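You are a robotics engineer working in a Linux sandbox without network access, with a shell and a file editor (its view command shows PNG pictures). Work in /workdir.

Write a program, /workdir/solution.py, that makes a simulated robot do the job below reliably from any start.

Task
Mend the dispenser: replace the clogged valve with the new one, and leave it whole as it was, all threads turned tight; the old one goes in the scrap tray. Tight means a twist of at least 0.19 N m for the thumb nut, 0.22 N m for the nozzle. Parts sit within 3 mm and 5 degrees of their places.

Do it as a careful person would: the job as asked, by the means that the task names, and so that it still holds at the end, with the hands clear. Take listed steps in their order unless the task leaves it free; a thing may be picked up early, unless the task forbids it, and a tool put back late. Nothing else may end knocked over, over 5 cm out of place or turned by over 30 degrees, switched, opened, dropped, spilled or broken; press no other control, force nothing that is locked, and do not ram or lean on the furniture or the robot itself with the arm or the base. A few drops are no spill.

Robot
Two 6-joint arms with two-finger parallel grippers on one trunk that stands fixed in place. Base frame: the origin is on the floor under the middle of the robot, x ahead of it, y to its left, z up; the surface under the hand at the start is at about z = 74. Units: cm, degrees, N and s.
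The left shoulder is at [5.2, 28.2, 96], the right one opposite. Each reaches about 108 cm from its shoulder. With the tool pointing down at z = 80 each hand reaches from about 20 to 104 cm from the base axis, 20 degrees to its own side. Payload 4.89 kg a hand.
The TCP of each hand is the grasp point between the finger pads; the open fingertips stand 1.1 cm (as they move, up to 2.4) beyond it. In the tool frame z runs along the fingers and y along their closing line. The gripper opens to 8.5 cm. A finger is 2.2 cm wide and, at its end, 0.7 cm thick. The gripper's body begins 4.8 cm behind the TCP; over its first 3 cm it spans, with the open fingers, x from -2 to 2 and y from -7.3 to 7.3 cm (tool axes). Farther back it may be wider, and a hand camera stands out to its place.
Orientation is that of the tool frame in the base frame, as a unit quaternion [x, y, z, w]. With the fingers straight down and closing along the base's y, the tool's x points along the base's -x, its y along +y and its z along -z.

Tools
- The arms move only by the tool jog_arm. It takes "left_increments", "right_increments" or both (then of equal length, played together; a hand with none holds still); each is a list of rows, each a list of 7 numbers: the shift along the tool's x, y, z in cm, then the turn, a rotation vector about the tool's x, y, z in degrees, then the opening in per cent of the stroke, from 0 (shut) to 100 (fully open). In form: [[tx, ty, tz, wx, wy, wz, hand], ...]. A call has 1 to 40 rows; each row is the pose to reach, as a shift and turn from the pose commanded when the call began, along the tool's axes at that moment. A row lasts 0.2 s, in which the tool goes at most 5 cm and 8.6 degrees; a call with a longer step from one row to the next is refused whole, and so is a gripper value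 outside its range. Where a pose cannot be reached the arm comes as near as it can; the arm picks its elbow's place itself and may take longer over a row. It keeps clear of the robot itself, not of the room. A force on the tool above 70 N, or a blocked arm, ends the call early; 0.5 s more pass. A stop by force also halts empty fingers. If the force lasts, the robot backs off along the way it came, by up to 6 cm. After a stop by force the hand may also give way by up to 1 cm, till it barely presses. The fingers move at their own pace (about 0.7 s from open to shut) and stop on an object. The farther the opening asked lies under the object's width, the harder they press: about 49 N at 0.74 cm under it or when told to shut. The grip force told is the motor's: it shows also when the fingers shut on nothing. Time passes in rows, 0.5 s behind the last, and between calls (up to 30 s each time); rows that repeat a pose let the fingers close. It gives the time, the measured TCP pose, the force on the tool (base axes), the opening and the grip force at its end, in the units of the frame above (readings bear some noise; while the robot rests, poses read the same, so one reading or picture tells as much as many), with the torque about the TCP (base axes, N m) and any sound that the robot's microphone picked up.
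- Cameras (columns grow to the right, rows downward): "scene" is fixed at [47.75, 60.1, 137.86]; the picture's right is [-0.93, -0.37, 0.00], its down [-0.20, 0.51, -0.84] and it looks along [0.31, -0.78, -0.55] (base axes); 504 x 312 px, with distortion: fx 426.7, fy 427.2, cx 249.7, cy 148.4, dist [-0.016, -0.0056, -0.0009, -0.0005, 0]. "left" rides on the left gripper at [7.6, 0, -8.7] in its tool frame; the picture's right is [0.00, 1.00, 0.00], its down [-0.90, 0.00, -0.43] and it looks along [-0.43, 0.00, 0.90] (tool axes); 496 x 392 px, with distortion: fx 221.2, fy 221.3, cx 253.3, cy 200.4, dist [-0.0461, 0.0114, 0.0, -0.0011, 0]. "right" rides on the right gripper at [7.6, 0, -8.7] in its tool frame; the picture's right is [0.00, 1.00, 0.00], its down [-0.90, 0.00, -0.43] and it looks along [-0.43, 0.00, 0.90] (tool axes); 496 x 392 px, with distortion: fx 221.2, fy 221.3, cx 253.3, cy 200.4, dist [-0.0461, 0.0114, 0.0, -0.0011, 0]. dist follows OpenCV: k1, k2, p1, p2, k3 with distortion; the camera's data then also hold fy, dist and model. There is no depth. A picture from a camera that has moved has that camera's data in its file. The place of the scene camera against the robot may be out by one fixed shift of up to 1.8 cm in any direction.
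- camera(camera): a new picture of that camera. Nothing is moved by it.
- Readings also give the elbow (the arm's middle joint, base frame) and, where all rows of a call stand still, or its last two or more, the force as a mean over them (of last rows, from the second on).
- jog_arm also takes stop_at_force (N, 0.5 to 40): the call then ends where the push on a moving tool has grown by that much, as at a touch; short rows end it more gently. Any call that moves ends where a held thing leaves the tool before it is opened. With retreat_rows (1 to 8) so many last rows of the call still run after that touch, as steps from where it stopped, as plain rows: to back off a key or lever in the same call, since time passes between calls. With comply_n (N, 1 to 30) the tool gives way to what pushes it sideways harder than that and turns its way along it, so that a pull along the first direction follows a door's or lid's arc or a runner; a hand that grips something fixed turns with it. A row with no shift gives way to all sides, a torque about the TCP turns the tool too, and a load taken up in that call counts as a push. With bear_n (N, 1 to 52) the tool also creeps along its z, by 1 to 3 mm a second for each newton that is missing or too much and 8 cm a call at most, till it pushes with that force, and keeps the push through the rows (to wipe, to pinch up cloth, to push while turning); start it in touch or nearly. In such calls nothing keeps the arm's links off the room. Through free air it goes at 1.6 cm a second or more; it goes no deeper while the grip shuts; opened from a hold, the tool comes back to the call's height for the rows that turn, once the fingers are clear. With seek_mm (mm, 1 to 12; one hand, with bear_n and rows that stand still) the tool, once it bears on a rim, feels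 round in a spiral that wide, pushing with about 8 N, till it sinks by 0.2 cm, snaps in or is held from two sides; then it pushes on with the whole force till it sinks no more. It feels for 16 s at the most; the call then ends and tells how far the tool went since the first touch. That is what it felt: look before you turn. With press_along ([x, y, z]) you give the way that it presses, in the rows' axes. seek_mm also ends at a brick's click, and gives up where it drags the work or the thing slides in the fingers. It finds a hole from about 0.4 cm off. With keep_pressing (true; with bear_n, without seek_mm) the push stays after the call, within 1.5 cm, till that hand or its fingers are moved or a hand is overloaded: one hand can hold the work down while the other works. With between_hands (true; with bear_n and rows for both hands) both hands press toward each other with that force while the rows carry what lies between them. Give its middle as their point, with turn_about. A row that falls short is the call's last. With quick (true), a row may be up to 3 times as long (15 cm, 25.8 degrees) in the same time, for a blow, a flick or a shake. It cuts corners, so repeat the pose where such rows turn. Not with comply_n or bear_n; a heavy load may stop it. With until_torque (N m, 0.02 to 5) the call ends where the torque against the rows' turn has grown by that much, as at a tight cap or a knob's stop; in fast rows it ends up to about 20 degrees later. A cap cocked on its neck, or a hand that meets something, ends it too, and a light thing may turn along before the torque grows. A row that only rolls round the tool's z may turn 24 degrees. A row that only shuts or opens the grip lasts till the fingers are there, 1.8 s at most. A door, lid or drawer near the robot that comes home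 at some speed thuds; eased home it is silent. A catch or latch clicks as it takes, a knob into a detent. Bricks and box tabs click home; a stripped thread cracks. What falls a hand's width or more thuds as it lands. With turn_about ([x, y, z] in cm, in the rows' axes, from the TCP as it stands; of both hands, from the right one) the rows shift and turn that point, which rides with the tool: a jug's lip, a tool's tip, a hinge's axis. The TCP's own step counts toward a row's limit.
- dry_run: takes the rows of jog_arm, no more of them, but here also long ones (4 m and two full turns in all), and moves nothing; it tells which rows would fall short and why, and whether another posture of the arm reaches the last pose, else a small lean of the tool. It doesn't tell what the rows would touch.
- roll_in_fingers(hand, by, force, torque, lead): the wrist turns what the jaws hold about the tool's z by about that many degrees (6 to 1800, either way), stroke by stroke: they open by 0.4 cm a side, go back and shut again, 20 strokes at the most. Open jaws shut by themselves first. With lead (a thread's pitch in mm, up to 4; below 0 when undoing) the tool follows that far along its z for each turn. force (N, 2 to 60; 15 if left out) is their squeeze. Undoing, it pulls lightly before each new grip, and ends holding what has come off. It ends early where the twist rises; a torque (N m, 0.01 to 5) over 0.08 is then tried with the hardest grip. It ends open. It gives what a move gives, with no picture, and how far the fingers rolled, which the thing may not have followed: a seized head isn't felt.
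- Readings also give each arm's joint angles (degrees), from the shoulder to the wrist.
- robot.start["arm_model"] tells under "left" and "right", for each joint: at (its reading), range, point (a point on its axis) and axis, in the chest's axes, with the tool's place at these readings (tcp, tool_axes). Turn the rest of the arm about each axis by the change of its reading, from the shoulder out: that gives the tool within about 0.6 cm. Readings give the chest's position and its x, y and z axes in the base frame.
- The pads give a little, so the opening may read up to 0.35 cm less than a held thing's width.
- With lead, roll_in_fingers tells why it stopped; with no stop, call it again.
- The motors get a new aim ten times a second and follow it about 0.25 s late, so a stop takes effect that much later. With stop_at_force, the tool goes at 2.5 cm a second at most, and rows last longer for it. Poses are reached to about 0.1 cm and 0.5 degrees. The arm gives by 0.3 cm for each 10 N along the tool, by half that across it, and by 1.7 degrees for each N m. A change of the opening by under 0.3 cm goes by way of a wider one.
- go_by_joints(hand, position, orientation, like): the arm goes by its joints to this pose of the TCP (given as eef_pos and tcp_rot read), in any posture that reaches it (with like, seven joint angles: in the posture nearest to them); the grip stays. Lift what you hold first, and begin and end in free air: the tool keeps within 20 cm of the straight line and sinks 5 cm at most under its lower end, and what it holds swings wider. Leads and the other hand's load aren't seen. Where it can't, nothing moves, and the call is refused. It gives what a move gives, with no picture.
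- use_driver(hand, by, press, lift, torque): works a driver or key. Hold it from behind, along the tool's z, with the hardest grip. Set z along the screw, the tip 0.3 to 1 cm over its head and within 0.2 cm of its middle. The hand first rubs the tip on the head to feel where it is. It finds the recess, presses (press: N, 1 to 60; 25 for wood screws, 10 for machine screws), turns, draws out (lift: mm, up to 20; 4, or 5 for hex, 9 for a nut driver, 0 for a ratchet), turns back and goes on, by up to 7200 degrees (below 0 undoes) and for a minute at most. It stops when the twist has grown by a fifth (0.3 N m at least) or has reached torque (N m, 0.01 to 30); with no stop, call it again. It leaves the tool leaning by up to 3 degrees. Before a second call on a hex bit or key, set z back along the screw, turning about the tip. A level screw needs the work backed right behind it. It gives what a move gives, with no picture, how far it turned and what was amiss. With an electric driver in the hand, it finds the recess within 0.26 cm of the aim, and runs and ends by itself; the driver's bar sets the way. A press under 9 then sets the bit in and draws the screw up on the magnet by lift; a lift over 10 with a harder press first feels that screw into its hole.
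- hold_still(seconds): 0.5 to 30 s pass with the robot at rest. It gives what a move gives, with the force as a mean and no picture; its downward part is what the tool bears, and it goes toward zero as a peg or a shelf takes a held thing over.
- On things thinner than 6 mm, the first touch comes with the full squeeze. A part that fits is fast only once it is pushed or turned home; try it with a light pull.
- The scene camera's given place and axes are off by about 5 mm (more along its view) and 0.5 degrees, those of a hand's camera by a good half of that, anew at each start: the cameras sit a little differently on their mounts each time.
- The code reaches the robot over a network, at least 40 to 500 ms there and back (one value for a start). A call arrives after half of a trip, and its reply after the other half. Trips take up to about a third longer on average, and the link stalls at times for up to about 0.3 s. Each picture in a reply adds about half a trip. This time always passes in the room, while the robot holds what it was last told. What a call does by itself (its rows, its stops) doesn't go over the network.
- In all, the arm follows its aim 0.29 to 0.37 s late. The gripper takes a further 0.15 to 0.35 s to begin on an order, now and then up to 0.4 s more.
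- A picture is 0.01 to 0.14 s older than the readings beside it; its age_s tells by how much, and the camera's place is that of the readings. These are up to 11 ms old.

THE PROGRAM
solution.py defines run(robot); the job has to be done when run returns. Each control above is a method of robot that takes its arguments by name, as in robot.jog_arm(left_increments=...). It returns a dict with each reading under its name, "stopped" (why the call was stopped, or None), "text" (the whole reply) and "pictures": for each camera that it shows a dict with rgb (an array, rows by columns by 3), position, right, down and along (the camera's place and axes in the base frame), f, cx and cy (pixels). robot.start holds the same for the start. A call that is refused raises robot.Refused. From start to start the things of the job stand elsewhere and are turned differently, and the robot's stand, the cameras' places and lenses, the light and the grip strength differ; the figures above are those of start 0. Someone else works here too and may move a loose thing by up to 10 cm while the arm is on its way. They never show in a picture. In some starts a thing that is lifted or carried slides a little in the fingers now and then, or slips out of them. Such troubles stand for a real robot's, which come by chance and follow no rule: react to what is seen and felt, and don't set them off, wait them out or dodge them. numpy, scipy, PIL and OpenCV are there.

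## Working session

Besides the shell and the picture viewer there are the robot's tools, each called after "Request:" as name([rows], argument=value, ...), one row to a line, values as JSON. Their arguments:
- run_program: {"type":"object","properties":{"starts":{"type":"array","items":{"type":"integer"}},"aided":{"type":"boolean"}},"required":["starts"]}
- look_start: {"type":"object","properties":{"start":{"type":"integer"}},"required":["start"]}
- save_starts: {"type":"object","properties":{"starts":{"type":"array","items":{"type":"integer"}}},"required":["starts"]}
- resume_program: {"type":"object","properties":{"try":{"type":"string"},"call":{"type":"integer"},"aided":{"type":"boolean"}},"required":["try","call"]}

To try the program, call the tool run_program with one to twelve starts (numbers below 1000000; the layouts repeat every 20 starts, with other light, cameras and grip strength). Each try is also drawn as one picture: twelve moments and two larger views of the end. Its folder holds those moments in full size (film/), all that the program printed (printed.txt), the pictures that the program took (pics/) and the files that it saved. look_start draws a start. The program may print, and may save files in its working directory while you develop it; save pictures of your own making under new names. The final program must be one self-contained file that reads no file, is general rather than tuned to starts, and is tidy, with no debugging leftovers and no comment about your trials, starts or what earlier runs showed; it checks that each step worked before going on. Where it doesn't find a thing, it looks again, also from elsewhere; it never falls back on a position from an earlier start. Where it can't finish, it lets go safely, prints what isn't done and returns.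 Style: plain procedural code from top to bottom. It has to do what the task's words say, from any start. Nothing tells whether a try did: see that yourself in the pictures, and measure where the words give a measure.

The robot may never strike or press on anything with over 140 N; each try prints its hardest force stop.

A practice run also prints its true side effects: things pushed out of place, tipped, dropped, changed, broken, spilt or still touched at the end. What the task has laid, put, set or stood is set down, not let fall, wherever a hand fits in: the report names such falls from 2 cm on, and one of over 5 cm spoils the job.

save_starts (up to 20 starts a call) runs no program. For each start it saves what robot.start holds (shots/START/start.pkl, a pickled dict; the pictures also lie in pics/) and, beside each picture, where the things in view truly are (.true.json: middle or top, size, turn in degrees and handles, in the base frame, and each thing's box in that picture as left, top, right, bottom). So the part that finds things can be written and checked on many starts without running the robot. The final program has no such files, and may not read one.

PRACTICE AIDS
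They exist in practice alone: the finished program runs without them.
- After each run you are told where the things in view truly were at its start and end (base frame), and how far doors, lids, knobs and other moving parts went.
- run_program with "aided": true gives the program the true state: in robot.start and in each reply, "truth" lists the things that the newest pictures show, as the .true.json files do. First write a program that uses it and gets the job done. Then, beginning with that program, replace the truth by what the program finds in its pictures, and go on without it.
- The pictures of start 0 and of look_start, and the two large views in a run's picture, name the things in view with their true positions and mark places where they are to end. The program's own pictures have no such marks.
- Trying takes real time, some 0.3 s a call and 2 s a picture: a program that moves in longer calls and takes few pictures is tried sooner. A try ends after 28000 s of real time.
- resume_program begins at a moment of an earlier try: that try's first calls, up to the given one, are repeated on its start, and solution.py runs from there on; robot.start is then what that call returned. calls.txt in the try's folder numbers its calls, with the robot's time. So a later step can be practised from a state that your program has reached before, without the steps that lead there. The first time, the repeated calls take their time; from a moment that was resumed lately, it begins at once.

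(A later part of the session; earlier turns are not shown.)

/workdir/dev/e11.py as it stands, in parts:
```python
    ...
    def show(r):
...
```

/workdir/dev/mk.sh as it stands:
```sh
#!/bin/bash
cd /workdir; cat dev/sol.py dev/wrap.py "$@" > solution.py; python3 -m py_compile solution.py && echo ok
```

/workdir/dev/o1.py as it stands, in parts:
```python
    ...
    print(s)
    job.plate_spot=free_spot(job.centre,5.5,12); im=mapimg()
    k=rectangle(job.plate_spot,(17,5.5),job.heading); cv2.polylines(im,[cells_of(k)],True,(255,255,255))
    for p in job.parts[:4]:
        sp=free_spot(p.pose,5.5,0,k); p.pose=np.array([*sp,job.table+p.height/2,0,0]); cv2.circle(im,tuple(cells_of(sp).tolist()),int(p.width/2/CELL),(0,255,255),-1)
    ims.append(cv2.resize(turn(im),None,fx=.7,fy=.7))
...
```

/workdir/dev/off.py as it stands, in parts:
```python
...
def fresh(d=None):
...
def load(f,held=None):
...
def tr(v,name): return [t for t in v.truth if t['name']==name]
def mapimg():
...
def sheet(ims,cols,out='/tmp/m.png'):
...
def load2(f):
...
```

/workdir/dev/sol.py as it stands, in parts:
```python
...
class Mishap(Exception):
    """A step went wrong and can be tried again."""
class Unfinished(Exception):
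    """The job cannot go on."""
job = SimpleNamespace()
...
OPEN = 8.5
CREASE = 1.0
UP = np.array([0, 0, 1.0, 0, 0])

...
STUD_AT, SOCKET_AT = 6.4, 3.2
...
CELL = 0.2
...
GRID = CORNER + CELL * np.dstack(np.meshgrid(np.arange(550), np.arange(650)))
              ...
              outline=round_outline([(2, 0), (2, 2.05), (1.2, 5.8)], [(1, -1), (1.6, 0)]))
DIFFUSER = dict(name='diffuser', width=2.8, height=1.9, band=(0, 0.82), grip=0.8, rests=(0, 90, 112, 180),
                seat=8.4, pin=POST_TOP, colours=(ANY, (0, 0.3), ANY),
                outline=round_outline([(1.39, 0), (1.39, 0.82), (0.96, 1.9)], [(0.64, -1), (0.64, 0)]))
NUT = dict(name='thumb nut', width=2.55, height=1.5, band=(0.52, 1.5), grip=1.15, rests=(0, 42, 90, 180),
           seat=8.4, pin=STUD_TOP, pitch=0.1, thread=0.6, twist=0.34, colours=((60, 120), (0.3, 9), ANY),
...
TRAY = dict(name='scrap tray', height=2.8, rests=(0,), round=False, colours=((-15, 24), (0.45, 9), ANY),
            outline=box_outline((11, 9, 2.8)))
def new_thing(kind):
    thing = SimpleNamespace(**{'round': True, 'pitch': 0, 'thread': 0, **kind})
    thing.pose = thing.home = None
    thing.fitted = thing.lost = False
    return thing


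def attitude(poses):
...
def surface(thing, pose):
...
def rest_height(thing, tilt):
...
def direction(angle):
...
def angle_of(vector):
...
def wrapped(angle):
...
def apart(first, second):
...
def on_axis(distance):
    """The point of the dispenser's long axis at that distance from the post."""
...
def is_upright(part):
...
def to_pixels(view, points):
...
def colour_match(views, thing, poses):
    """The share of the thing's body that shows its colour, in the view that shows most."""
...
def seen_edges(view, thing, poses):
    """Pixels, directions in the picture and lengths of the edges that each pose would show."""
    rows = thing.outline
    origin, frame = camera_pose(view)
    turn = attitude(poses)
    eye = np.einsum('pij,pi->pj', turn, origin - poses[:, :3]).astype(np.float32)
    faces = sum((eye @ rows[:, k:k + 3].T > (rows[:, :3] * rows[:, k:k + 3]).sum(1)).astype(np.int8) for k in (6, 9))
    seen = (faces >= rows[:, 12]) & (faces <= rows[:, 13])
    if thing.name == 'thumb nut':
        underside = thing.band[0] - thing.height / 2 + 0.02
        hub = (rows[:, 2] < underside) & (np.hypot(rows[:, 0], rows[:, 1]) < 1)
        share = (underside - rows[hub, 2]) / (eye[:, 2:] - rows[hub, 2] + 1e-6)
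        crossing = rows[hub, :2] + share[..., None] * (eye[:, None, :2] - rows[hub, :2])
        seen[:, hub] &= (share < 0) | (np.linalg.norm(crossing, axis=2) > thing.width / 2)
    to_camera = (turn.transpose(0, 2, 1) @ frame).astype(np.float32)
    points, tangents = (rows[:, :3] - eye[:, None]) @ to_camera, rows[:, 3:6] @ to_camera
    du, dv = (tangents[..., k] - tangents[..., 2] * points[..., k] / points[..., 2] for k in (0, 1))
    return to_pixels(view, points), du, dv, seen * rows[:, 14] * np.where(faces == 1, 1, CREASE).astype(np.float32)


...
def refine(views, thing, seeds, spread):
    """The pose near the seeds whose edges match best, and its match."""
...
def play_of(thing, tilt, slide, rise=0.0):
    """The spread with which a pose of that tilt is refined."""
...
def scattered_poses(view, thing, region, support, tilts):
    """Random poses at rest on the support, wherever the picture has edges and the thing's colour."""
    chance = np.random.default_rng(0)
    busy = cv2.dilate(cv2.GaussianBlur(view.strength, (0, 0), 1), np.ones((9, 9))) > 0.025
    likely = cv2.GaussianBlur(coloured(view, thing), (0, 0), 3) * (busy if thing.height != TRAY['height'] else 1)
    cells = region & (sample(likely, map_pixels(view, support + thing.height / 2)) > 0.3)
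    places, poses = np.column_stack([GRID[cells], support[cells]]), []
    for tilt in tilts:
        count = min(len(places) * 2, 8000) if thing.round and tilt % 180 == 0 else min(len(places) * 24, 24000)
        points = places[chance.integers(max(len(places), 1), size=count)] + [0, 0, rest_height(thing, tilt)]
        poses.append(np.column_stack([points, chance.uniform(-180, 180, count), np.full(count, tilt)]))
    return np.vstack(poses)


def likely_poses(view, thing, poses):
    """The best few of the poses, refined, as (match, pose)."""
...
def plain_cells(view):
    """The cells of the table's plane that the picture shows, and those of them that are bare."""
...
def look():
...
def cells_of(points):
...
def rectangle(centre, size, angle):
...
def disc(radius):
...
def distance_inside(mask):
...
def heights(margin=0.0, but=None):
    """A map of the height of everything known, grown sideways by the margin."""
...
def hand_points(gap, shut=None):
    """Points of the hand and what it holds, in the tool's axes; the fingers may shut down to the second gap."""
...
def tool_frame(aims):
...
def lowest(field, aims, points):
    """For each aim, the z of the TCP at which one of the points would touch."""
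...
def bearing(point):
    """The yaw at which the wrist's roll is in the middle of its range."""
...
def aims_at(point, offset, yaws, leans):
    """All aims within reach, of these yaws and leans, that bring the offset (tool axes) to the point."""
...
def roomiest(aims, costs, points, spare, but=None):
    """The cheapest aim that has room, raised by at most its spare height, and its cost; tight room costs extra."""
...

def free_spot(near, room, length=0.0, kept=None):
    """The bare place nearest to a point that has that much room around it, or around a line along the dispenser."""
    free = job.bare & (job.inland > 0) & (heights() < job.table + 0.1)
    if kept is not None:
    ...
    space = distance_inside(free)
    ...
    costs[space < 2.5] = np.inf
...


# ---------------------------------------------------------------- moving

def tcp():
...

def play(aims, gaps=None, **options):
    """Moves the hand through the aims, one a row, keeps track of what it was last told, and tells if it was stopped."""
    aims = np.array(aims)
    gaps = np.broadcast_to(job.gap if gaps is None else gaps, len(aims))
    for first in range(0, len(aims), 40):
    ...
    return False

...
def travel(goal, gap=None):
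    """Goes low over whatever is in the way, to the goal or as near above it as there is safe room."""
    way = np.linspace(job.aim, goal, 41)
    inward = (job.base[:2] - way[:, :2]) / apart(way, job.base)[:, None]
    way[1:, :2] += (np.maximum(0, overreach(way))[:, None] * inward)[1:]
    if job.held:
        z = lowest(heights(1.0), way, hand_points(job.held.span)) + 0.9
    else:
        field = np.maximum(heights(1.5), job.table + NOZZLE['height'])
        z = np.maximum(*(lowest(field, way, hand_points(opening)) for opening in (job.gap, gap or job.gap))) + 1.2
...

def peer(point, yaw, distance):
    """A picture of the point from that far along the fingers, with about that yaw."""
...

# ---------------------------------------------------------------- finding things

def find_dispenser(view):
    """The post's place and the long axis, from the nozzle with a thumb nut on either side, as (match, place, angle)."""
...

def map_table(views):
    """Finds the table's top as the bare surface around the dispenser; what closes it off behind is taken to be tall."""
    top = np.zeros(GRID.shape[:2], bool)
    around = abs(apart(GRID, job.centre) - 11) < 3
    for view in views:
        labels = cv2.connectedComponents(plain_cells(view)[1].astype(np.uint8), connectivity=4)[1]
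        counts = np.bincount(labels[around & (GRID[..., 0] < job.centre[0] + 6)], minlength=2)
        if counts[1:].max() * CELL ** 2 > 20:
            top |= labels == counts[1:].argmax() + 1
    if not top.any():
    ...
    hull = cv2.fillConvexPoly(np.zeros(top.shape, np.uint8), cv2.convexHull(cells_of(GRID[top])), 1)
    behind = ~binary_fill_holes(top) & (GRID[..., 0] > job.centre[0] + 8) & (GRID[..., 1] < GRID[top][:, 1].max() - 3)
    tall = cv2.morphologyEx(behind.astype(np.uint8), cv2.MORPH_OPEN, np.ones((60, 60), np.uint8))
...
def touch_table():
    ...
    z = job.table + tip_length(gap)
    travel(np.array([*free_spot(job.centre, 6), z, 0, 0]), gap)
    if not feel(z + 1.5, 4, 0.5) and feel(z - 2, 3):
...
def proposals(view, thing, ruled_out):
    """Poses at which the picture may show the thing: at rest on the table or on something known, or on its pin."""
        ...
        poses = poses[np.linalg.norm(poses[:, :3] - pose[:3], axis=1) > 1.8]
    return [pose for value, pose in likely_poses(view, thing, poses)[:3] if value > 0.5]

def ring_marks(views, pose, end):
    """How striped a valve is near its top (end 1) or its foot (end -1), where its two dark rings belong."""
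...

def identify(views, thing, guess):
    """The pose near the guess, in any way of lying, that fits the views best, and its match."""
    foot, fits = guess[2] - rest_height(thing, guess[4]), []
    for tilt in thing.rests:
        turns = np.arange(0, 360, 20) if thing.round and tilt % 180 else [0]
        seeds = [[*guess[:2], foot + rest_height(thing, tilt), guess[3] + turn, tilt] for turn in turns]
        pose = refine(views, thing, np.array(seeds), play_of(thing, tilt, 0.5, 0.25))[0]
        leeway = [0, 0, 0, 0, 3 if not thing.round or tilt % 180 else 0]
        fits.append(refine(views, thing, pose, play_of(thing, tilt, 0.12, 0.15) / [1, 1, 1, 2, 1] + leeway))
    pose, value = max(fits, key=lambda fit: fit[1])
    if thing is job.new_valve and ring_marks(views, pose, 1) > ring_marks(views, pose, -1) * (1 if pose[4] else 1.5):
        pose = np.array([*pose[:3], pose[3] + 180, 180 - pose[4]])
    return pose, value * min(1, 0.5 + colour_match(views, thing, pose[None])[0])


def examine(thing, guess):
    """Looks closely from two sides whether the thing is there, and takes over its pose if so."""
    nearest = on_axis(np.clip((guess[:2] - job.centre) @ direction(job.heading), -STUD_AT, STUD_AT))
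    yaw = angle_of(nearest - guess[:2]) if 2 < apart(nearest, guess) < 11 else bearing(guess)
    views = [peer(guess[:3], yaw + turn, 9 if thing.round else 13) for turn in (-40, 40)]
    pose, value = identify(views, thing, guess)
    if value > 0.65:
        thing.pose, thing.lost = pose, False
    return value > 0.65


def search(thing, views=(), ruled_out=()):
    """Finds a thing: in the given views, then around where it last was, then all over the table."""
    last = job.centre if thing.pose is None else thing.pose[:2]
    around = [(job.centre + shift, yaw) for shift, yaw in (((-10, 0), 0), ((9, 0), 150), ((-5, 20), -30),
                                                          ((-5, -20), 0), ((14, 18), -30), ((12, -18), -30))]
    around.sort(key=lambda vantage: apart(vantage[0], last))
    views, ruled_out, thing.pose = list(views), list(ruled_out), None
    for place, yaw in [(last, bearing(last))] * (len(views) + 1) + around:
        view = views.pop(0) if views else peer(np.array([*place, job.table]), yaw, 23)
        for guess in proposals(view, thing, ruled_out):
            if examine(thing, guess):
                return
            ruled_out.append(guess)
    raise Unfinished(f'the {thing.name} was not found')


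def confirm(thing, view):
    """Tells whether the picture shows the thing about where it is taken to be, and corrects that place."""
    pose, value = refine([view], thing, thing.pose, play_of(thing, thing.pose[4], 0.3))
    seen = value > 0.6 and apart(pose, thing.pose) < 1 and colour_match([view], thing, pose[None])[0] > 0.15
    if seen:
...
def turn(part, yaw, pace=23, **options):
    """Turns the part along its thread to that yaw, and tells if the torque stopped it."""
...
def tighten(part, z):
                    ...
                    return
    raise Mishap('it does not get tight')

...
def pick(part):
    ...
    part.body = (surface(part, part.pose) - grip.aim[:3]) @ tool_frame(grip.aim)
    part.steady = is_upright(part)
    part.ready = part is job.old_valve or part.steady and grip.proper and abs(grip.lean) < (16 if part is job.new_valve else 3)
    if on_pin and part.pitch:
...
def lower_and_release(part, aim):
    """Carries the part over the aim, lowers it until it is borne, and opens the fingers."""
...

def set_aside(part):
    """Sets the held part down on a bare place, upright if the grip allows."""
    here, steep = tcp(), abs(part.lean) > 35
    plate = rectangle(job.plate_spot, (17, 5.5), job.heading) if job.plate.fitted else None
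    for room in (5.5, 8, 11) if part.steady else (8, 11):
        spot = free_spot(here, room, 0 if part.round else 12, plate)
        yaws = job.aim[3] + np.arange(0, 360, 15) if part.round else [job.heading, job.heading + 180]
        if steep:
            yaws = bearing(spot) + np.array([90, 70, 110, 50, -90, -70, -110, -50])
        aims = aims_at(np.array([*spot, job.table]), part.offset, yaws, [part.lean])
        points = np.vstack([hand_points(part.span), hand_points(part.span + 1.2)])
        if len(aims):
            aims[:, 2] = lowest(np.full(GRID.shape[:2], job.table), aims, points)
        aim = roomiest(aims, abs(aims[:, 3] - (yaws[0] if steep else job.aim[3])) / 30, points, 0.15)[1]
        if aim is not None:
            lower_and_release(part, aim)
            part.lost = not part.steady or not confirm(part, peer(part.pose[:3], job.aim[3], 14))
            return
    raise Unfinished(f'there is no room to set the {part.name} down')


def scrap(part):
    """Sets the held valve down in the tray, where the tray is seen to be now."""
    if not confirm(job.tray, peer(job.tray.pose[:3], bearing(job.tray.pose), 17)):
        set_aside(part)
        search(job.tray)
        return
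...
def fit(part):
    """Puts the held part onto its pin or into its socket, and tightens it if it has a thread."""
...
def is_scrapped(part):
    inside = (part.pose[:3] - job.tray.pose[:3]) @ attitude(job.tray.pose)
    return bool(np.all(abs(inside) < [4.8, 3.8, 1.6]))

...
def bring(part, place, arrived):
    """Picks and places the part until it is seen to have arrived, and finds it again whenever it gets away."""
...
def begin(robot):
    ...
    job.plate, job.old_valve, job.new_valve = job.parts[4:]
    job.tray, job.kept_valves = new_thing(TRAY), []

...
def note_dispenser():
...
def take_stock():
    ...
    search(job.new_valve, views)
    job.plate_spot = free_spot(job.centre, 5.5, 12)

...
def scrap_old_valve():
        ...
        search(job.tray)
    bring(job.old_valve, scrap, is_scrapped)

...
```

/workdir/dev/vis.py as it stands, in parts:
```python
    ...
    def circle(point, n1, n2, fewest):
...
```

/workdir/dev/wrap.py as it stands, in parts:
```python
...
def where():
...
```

View /tmp/m.png

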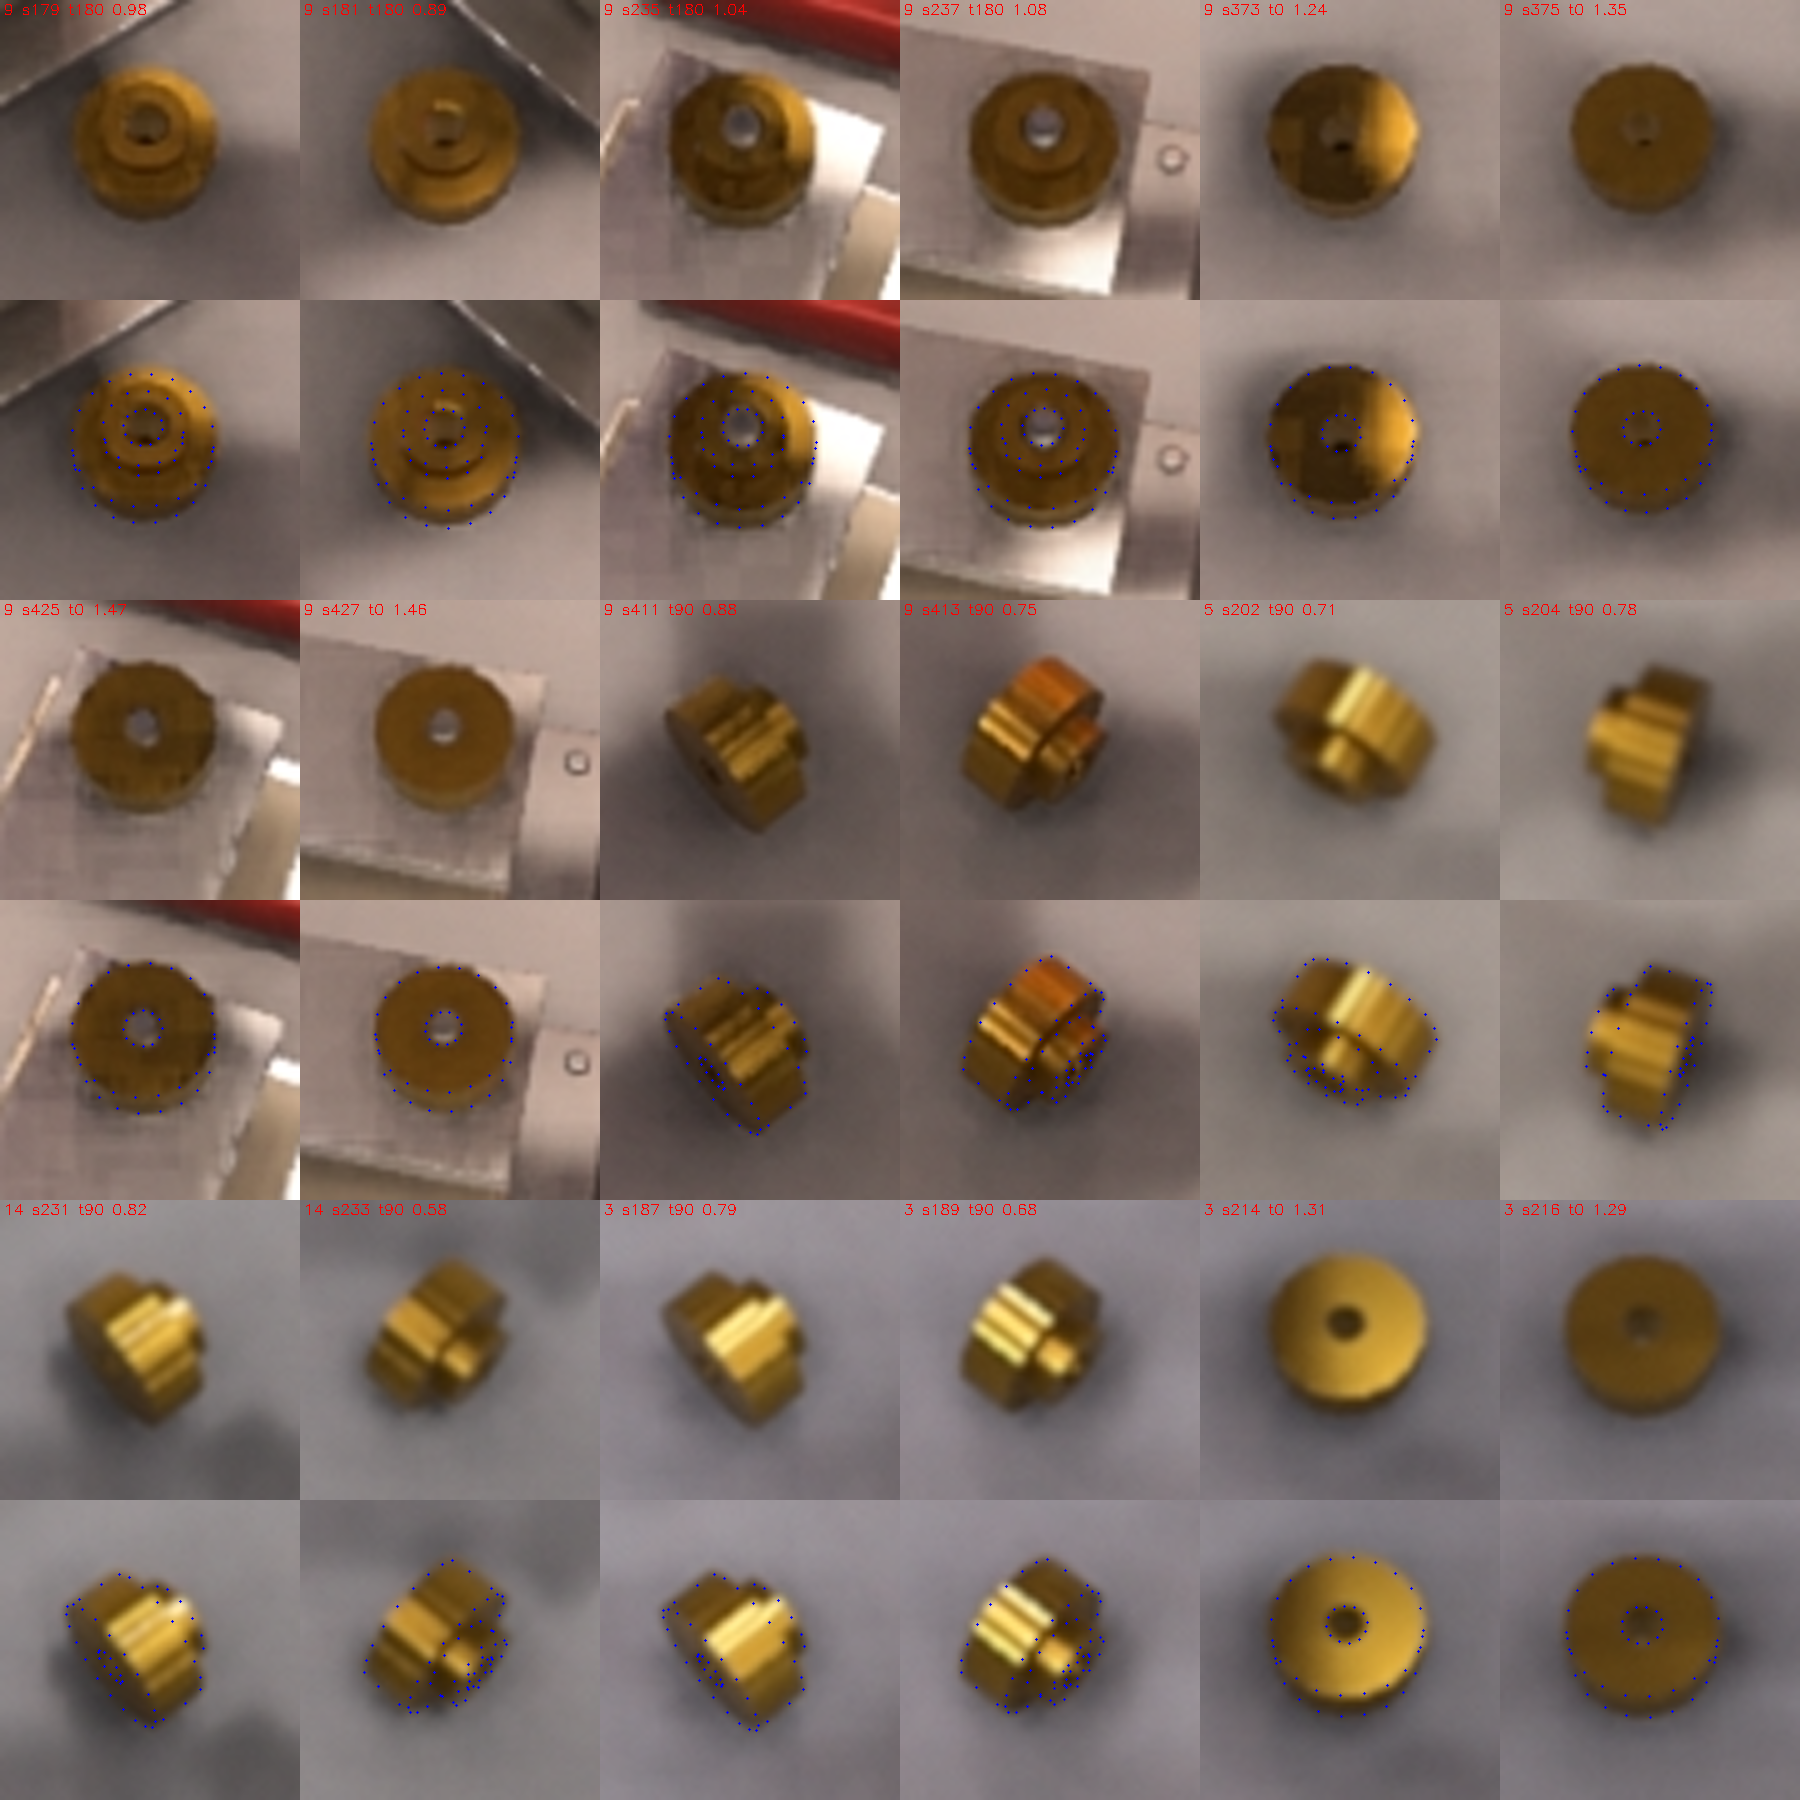

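```bash
cd /workdir; cp dev/sol.py dev/sol_019.py; python3 - <<'EOF'
s=open('dev/sol.py').read()
def rep(a,b,n=1):
    global s
    assert s.count(a)>=1,a
    assert n!=1 or s.count(a)==1,a
    s=s.replace(a,b)
def between(a,b,new):
    global s
    i=s.index(a); j=s.index(b,i); s=s[:i]+new+s[j:]
rep("CREASE = 1.0\n","")
rep("    return to_pixels(view, points), du, dv, seen * rows[:, 14] * np.where(faces == 1, 1, CREASE).astype(np.float32)",
    "    return to_pixels(view, points), du, dv, seen * rows[:, 14] * np.where(faces == 1, np.float32(1), np.float32(0.5))")
rep('"""Pixels, directions in the picture and lengths of the edges that each pose would show."""','"""Pixels, directions and weights of the edges that each pose would show; a crease counts half."""')
rep("rests=(0, 90, 112, 180)","rests=(0, 90, 180)")
rep("rests=(0, 42, 90, 180)","rests=(0, 90, 180)")
rep("(busy if thing.height != TRAY['height'] else 1)","(1 if thing is job.tray else busy)")
between("def free_spot","# ---------------------------------------------------------------- moving",'''def free_spots(near, room, length=0.0, kept=None):
    """Bare places near a point, best first, with that much room around them or around a line along the dispenser."""
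    free = job.bare & (job.inland > 0) & (heights() < job.table + 0.1)
    if kept is not None:
        free &= cv2.fillConvexPoly(np.zeros(free.shape, np.uint8), cells_of(kept), 1) == 0
    space = distance_inside(free)
    line = [cells_of(GRID + share * length * direction(job.heading)) for share in np.linspace(-0.5, 0.5, 5)]
    space = np.min([space[cells[..., 1], cells[..., 0]] for cells in line], axis=0)
    costs = (apart(GRID, near) + 12 * np.maximum(0, room - space) + 2 * np.maximum(0, 12 - job.inland)
             + 10 * np.maximum(0, apart(GRID, job.base) - 83) + 2 * np.maximum(0, GRID[..., 0] - job.centre[0])
             + 3 * np.maximum(0, apart(GRID, job.centre) - 20))
    costs[space < 2.5] = np.inf
    for spot in job.bad_spots:
        costs[apart(GRID, spot) < 6] = np.inf
    spots = []
    while len(spots) < 20 and np.isfinite(costs.min()):
        spots.append(GRID[np.unravel_index(costs.argmin(), costs.shape)])
        costs[apart(GRID, spots[-1]) < 3] = np.inf
    if not spots:
        raise Unfinished('there is no bare place on the table')
    return spots


''')
rep("travel(np.array([*free_spot(job.centre, 6), z, 0, 0]), gap)","travel(np.array([*free_spots(job.centre, 6)[0], z, 0, 0]), gap)")
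rep("job.plate_spot = free_spot(job.centre, 5.5, 12)","job.plate_spot = free_spots(job.centre, 5.5, 12)[0]")
rep("job.tray, job.kept_valves = new_thing(TRAY), []","job.tray, job.kept_valves, job.bad_spots = new_thing(TRAY), [], []")
rep('''    aims = np.array(aims)
    gaps = np.broadcast_to''','''    straighten()
    aims = np.array(aims)
    gaps = np.broadcast_to''')
rep("def play(aims",'''def straighten():
    """Takes out a sideways lean that the hand was left with."""
    skew = Rotation.from_matrix(job.frame.T @ tool_frame(job.aim)).as_rotvec(degrees=True)
    if np.linalg.norm(skew) > 1:
        shares = np.linspace(0, 1, int(np.linalg.norm(skew) / 5) + 2)[1:]
        rows = [[0, 0, 0, *map(float, skew * share), float(job.gap / OPEN * 100)] for share in shares]
        job.now, job.frame = job.robot.jog_arm(left_increments=rows), tool_frame(job.aim)


def play(aims''')
rep('''    """Goes low over whatever is in the way, to the goal or as near above it as there is safe room."""
    way = np.linspace(job.aim, goal, 41)
''','''    """Goes low over whatever is in the way, to the goal or as near above it as there is safe room.

    A steep lean is taken up and given up on the spot, since it is safe at some yaws only.
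    """
    start, end = (np.array([*aim[:4], np.clip(aim[4], -32, 32)]) for aim in (job.aim, goal))
    way = np.vstack([np.linspace(job.aim, start, int(abs(job.aim[4] - start[4]) / 2)), np.linspace(start, end, 41),
                     np.linspace(goal, end, int(np.ceil(abs(goal[4] - end[4]) / 2)))[::-1]])
''')
between("def peer","# ---------------------------------------------------------------- finding",'''def peer(point, yaw, distance, lean=0):
    """A picture of the point from that far along the fingers, with about that yaw and lean."""
    aims = aims_at(point, [0, 0, distance], yaw + np.arange(0, 360, 15), np.arange(-30, 31, 5))
    if not len(aims):
        raise Mishap('it is out of reach')
    rise = np.maximum(0, lowest(heights(1.5), aims, hand_points(OPEN)) + 1.2 - aims[:, 2])
    costs = abs(wrapped(aims[:, 3] - yaw)) / 10 + abs(aims[:, 4] - lean) / 3 + 2 * rise
    travel(aims[costs.argmin()], None if job.held else OPEN)
    return look()


''')
between("def map_table","    behind = ",'''def map_table(views):
    """Finds the table's top as the bare surface around the dispenser; what closes it off behind is taken to be tall."""
    plain = [plain_cells(view)[1] for view in views]
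    core = np.any([cv2.dilate(around_dispenser(distance_inside(cells) > 2.2), disc(2.2)) for cells in plain], axis=0)
    if not core.any():
        raise Unfinished('the table could not be made out')
    hull = cv2.fillConvexPoly(np.zeros(core.shape, np.uint8), cv2.convexHull(cells_of(GRID[core])), 1)
    top = np.any([around_dispenser(cells & (hull > 0)) for cells in plain], axis=0)
''')
rep("def map_table",'''def around_dispenser(cells):
    """The connected stretches of the cells that reach the dispenser's front and sides."""
    labels = cv2.connectedComponents(cells.astype(np.uint8), connectivity=4)[1]
    near = (abs(apart(GRID, job.centre) - 12) < 3) & (GRID[..., 0] < job.centre[0] + 3)
    return (cells & np.isin(labels, np.flatnonzero(np.bincount(labels[near]) * CELL ** 2 > 10))).astype(np.uint8)


def map_table''')
between("def identify","def confirm",'''def identify(views, thing, guess):
    """The pose near the guess that fits the views best, and its match.

    The ways of lying flat on the guess's support come first; a pose that leans on something has to fit clearly better.
    """
    foot = guess[2] - rest_height(thing, guess[4])
    on_pin = thing.home is not None and apart(guess, thing.home) < 0.3 and foot > job.table + thing.seat - 0.1
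    fits = []
    for tilt in [0] if on_pin else thing.rests:
        turns = np.arange(0, 360, 20) if thing.round and tilt % 180 else [0]
        seeds = np.array([[*guess[:2], foot + rest_height(thing, tilt), guess[3] + turn, tilt] for turn in turns])
        pose = refine(views, thing, seeds, play_of(thing, tilt, 0.5, 0.5 * on_pin))[0]
        fits.append(refine(views, thing, pose, play_of(thing, tilt, 0.12, 0.04) / [1, 1, 1, 2, 1]))
    if thing is not job.tray:
        pose, value = leaning_pose(views, thing, max(fits, key=lambda fit: fit[1])[0])
        fits.append((pose, value - 0.15))
    pose, value = max(fits, key=lambda fit: fit[1])
    if thing is job.new_valve and ring_marks(views, pose, 1) > ring_marks(views, pose, -1) * (1 if pose[4] else 1.5):
        pose = np.array([*pose[:3], pose[3] + 180, 180 - pose[4]])
    return pose, value * min(1, 0.5 + colour_match(views, thing, pose[None])[0])


def leaning_pose(views, thing, near):
    """The best pose of any tilt and height near that one, and its match."""
    if thing.round:
        ways = [(azimuth, tilt) for azimuth in range(0, 360, 30) for tilt in range(0, 181, 20)]
    else:
        ways = [(near[3], tilt) for tilt in range(-40, 41, 5)]
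    pose = np.array([[*near[:3], *way] for way in ways])
    for spread in ([0.4, 0.4, 0.5, 8, 6], [0.15, 0.15, 0.2, 5, 5]):
        pose, value = refine(views, thing, pose, np.array(spread))
    if thing.round:
        pose[3:] = pose[3] + 180 * (wrapped(pose[4]) < 0), abs(wrapped(pose[4]))
    return pose, value * (surface(thing, pose)[:, 2].min() > job.table - 0.25)


def examine(thing, guess):
    """The thing's pose and match, from close looks at the guess from above and at a slant from two sides."""
    nearest = on_axis(np.clip((guess[:2] - job.centre) @ direction(job.heading), -STUD_AT, STUD_AT))
    yaw = angle_of(nearest - guess[:2]) if 2 < apart(nearest, guess) < 13 else bearing(guess)
    distance = 8 if thing.round else 13
    return identify([peer(guess[:3], yaw + turn, distance, lean) for turn, lean in ((-60, -25), (0, 0), (60, -25))],
                    thing, guess)


def search(thing, views=(), ruled_out=()):
    """Finds a thing: in the given views, then around where it last was, then all over the table."""
    last = job.centre if thing.pose is None else thing.pose[:2]
    around = [(job.centre + shift, yaw) for shift, yaw in (((-10, 0), 0), ((9, 0), 150), ((-5, 20), -30),
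                                                          ((-5, -20), 0), ((14, 18), -30), ((12, -18), -30))]
    around.sort(key=lambda vantage: apart(vantage[0], last))
    views, ruled_out, best, thing.pose = list(views), list(ruled_out), (None, 0.45), None
    for place, yaw in [(last, bearing(last))] * (len(views) + 1) + around:
        view = views.pop(0) if views else peer(np.array([*place, job.table]), yaw, 23)
        for guess in proposals(view, thing, ruled_out):
            ruled_out.append(guess)
            best = max(best, examine(thing, guess), key=lambda fit: fit[1])
            if best[1] > 0.65:
                break
        if best[1] > 0.65:
            break
    if best[0] is None:
        raise Unfinished(f'the {thing.name} was not found')
    thing.pose, thing.lost = best[0], False


''')
rep("likely_poses(view, thing, poses)[:3] if value > 0.5]","likely_poses(view, thing, poses)[:3] if value > 0.45]")
rep("seen = value > 0.6 and","seen = value > 0.5 and")
between("def set_aside","def scrap(",'''def set_aside(part):
    """Sets the held part down on a bare place, upright if the grip allows."""
    steep = abs(part.lean) > 32
    plate = rectangle(job.plate_spot, (17, 5.5), job.heading) if job.plate.fitted else None
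    points = np.vstack([hand_points(part.span), hand_points(part.span + 1.2)])
    for spot in free_spots(tcp(), 5.5 if part.steady else 6.5, 0 if part.round else 12, plate):
        yaws = job.aim[3] + np.arange(0, 360, 15) if part.round else [job.heading, job.heading + 180]
        if steep:
            yaws = bearing(spot) + np.array([90, 80, 70, 60])
        aims = aims_at(np.array([*spot, job.table]), part.offset, yaws, [part.lean])
        if len(aims):
            aims[:, 2] = lowest(np.full(GRID.shape[:2], job.table), aims, points)
        cost, aim = roomiest(aims, abs(aims[:, 3] - (yaws[0] if steep else job.aim[3])) / 30, points, 0.15)
        if cost < 30:
            job.bad_spots.append(spot)
            lower_and_release(part, aim)
            job.bad_spots.pop()
            part.lost = not part.steady or not confirm(part, peer(part.pose[:3], job.aim[3], 14))
            return
    raise Unfinished(f'there is no room to set the {part.name} down')


''')
rep('''    inside = (part.pose[:3] - job.tray.pose[:3]) @ attitude(job.tray.pose)
    return bool(np.all(abs(inside) < [4.8, 3.8, 1.6]))''','''    if not is_tray_in_place():
        search(job.tray)
    inside = (part.pose[:3] - job.tray.pose[:3]) @ attitude(job.tray.pose)
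    return bool(np.all(abs(inside) < [4.8, 3.8, 1.6]))''')
rep('''def scrap(part):''','''def is_tray_in_place():
    return confirm(job.tray, peer(job.tray.pose[:3], bearing(job.tray.pose), 17))


def scrap(part):''')
rep('''    if not confirm(job.tray, peer(job.tray.pose[:3], bearing(job.tray.pose), 17)):
        set_aside(part)''','''    if not is_tray_in_place():
        set_aside(part)''')
rep('''    if not confirm(job.tray, peer(job.tray.pose[:3], bearing(job.tray.pose), 17)):
        search(job.tray)
    bring(job.old''','''    bring(job.old''')
rep("thing.fitted = thing.lost = False","thing.fitted = thing.lost = thing.doubtful = False")
rep("    part.steady = is_upright(part)\n","    part.steady, part.doubtful = is_upright(part) and not part.doubtful, False\n")
rep("    raise Mishap('it does not get tight')","    part.doubtful = True\n    raise Mishap('it does not get tight')")
open('dev/sol.py','w').write(s)
EOF
sed -i 's/free_spot(job.centre,5.5,12)/free_spots(job.centre,5.5,12)[0]/; s/free_spot(p.pose,5.5,0,k)/free_spots(p.pose,5.5,0,k)[0]/' dev/o1.py
cat > dev/o7.py <<'EOF'
from off import *
ims=[]
for d in sorted(glob.glob('runs/014_start*'))+['runs/019_start%d'%k for k in (3,5,7,14,16,17,18,19)]:
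    fresh()
    vs=[load(d+'/s003_survey.pkl'),load(d+'/s005_disp.pkl')] if '014' in d else [load2(f) for f in sorted(glob.glob(d+'/s*survey*.pkl'))]
    D=np.array(tr(vs[0],'nozzle')[0]['centre'][:2]); out=[find_dispenser(v) for v in vs]
    b=max(out,key=lambda e:e[0]); job.centre,job.heading=b[1:]
    map_table(vs); note_dispenser()
    s='%s disp %s err %s head %.1f'%(d[-7:],[round(o[0],2) for o in out],job.centre-D,job.heading)
    for th in (job.tray,job.new_valve):
        T=[t for v in vs for t in tr(v,th.name)]
        for v in vs:
            region=(job.inland>0)&(job.backdrop<4)&(apart(GRID,job.centre)<37)
            L=likely_poses(v,th,scattered_poses(v,th,region,heights(but=th),th.rests))[:2]
            s+=' | %s '%th.name[:3]+' '.join('%.2f(%.1f t%d)'%(val,np.linalg.norm(p[:3]-T[0]['centre']),p[4]) for val,p in L)
        th.pose=np.array([*T[0]['centre'],T[0]['yaw'],0])
    print(s,flush=True)
    job.plate_spot=free_spots(job.centre,5.5,12)[0]; im=mapimg()
    k=rectangle(job.plate_spot,(17,5.5),job.heading); cv2.polylines(im,[cells_of(k)],True,(255,255,255))
    for p in job.parts[:4]:
        sp=free_spots(p.pose,5.5,0,k)[0]; p.pose=np.array([*sp,job.table+p.height/2,0,0]); cv2.circle(im,tuple(cells_of(sp).tolist()),int(p.width/2/CELL),(0,255,255),-1)
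    ims.append(cv2.resize(turn(im),None,fx=.56,fy=.56))
sheet(ims,5)
EOF
python3 dev/o7.py
```

```text
_start0 disp [1.15, 1.28] err [ 0.26 -0.21] head 89.9 | scr 0.45(0.8 t0) 0.27(1.7 t0) | scr 1.06(0.3 t0) 0.77(1.6 t0) | new 1.12(0.4 t0) | new 
_start1 disp [1.36, 1.33] err [-0.06 -0.3 ] head 89.5 | scr 0.93(0.8 t0) 0.52(1.0 t0) | scr 1.06(0.4 t0) 0.77(1.8 t0) | new 1.20(0.2 t0) | new 1.36(0.0 t0) 0.36(2.5 t90)
start10 disp [1.27, 1.27] err [-0.39 -0.19] head 90.0 | scr 0.16(2.3 t0) | scr 0.95(0.4 t0) 0.60(2.0 t0) | new 1.22(0.4 t0) 0.49(21.7 t0) | new 1.32(0.3 t0)
start11 disp [1.09, 1.12] err [-0.34 -0.15] head 90.0 | scr 0.94(0.4 t0) 0.76(1.3 t0) | scr 0.97(0.4 t0) 0.69(1.8 t0) | new 1.04(0.4 t0) | new 1.11(0.4 t0)
start12 disp [1.38, 1.36] err [-0.35 -0.07] head 89.9 | scr 1.08(0.4 t0) | scr 1.01(0.5 t0) 0.75(2.8 t0) | new 1.24(0.3 t0) | new 
start13 disp [1.17, 1.42] err [-0.24 -0.07] head 89.6 | scr 1.21(0.5 t0) | scr 1.13(0.4 t0) | new 1.36(0.3 t0) | new 1.33(0.2 t0)
_start2 disp [1.41, 1.37] err [-0.13  0.01] head 89.8 | scr 1.14(0.2 t0) 0.43(2.7 t0) | scr 1.02(0.3 t0) 0.74(2.4 t0) | new 1.26(0.2 t0) | new 1.40(0.2 t0)
_start4 disp [1.3, 1.28] err [-0.57  0.18] head 89.2 | scr 1.06(0.6 t0) 0.48(3.2 t0) | scr 1.07(1.1 t0) 0.69(3.2 t0) | new 1.14(0.5 t0) 0.35(12.7 t90) | new 1.31(0.5 t0)
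_start6 disp [1.51, 1.44] err [-0.41  0.05] head 90.3 | scr 1.21(0.3 t0) 0.81(1.8 t0) | scr 1.23(0.4 t0) 0.82(2.9 t0) | new 1.31(0.4 t0) | new 1.37(0.4 t0)
_start7 disp [1.04, 0.62] err [-0.18 -0.1 ] head 90.3 | scr 0.95(0.4 t0) 0.64(1.4 t0) | scr 0.99(0.2 t0) 0.67(2.6 t0) | new 1.12(0.3 t0) 0.29(1.8 t90) | new 1.14(0.4 t0)
_start8 disp [1.41, 1.34] err [-0.11 -0.01] head 90.0 | scr 1.07(0.1 t0) 0.88(1.5 t0) | scr 0.99(0.4 t0) 0.68(2.0 t0) | new 1.30(0.2 t0) | new 1.39(0.2 t0) 0.30(2.4 t90)
_start9 disp [1.3, 1.29] err [-0.2  -0.25] head 89.9 | scr 1.13(0.3 t0) 0.71(1.3 t0) | scr 1.17(0.3 t0) 0.68(1.6 t0) | new 1.26(0.4 t0) 0.36(2.2 t0) | new 1.33(0.3 t0)Traceback (most recent call last):
  File "/workdir/dev/o7.py", line 15, in <module>
    s+=' | %s '%th.name[:3]+' '.join('%.2f(%.1f t%d)'%(val,np.linalg.norm(p[:3]-T[0]['centre']),p[4]) for val,p in L)
                            ~~~~~~~~^^^^^^^^^^^^^^^^^^^^^^^^^^^^^^^^^^^^^^^^^^^^^^^^^^^^^^^^^^^^^^^^^^^^^^^^^^^^^^^^^
  File "/workdir/dev/o7.py", line 15, in <genexpr>
    s+=' | %s '%th.name[:3]+' '.join('%.2f(%.1f t%d)'%(val,np.linalg.norm(p[:3]-T[0]['centre']),p[4]) for val,p in L)
                                                                                ~^^^
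IndexError: list index out of range
```

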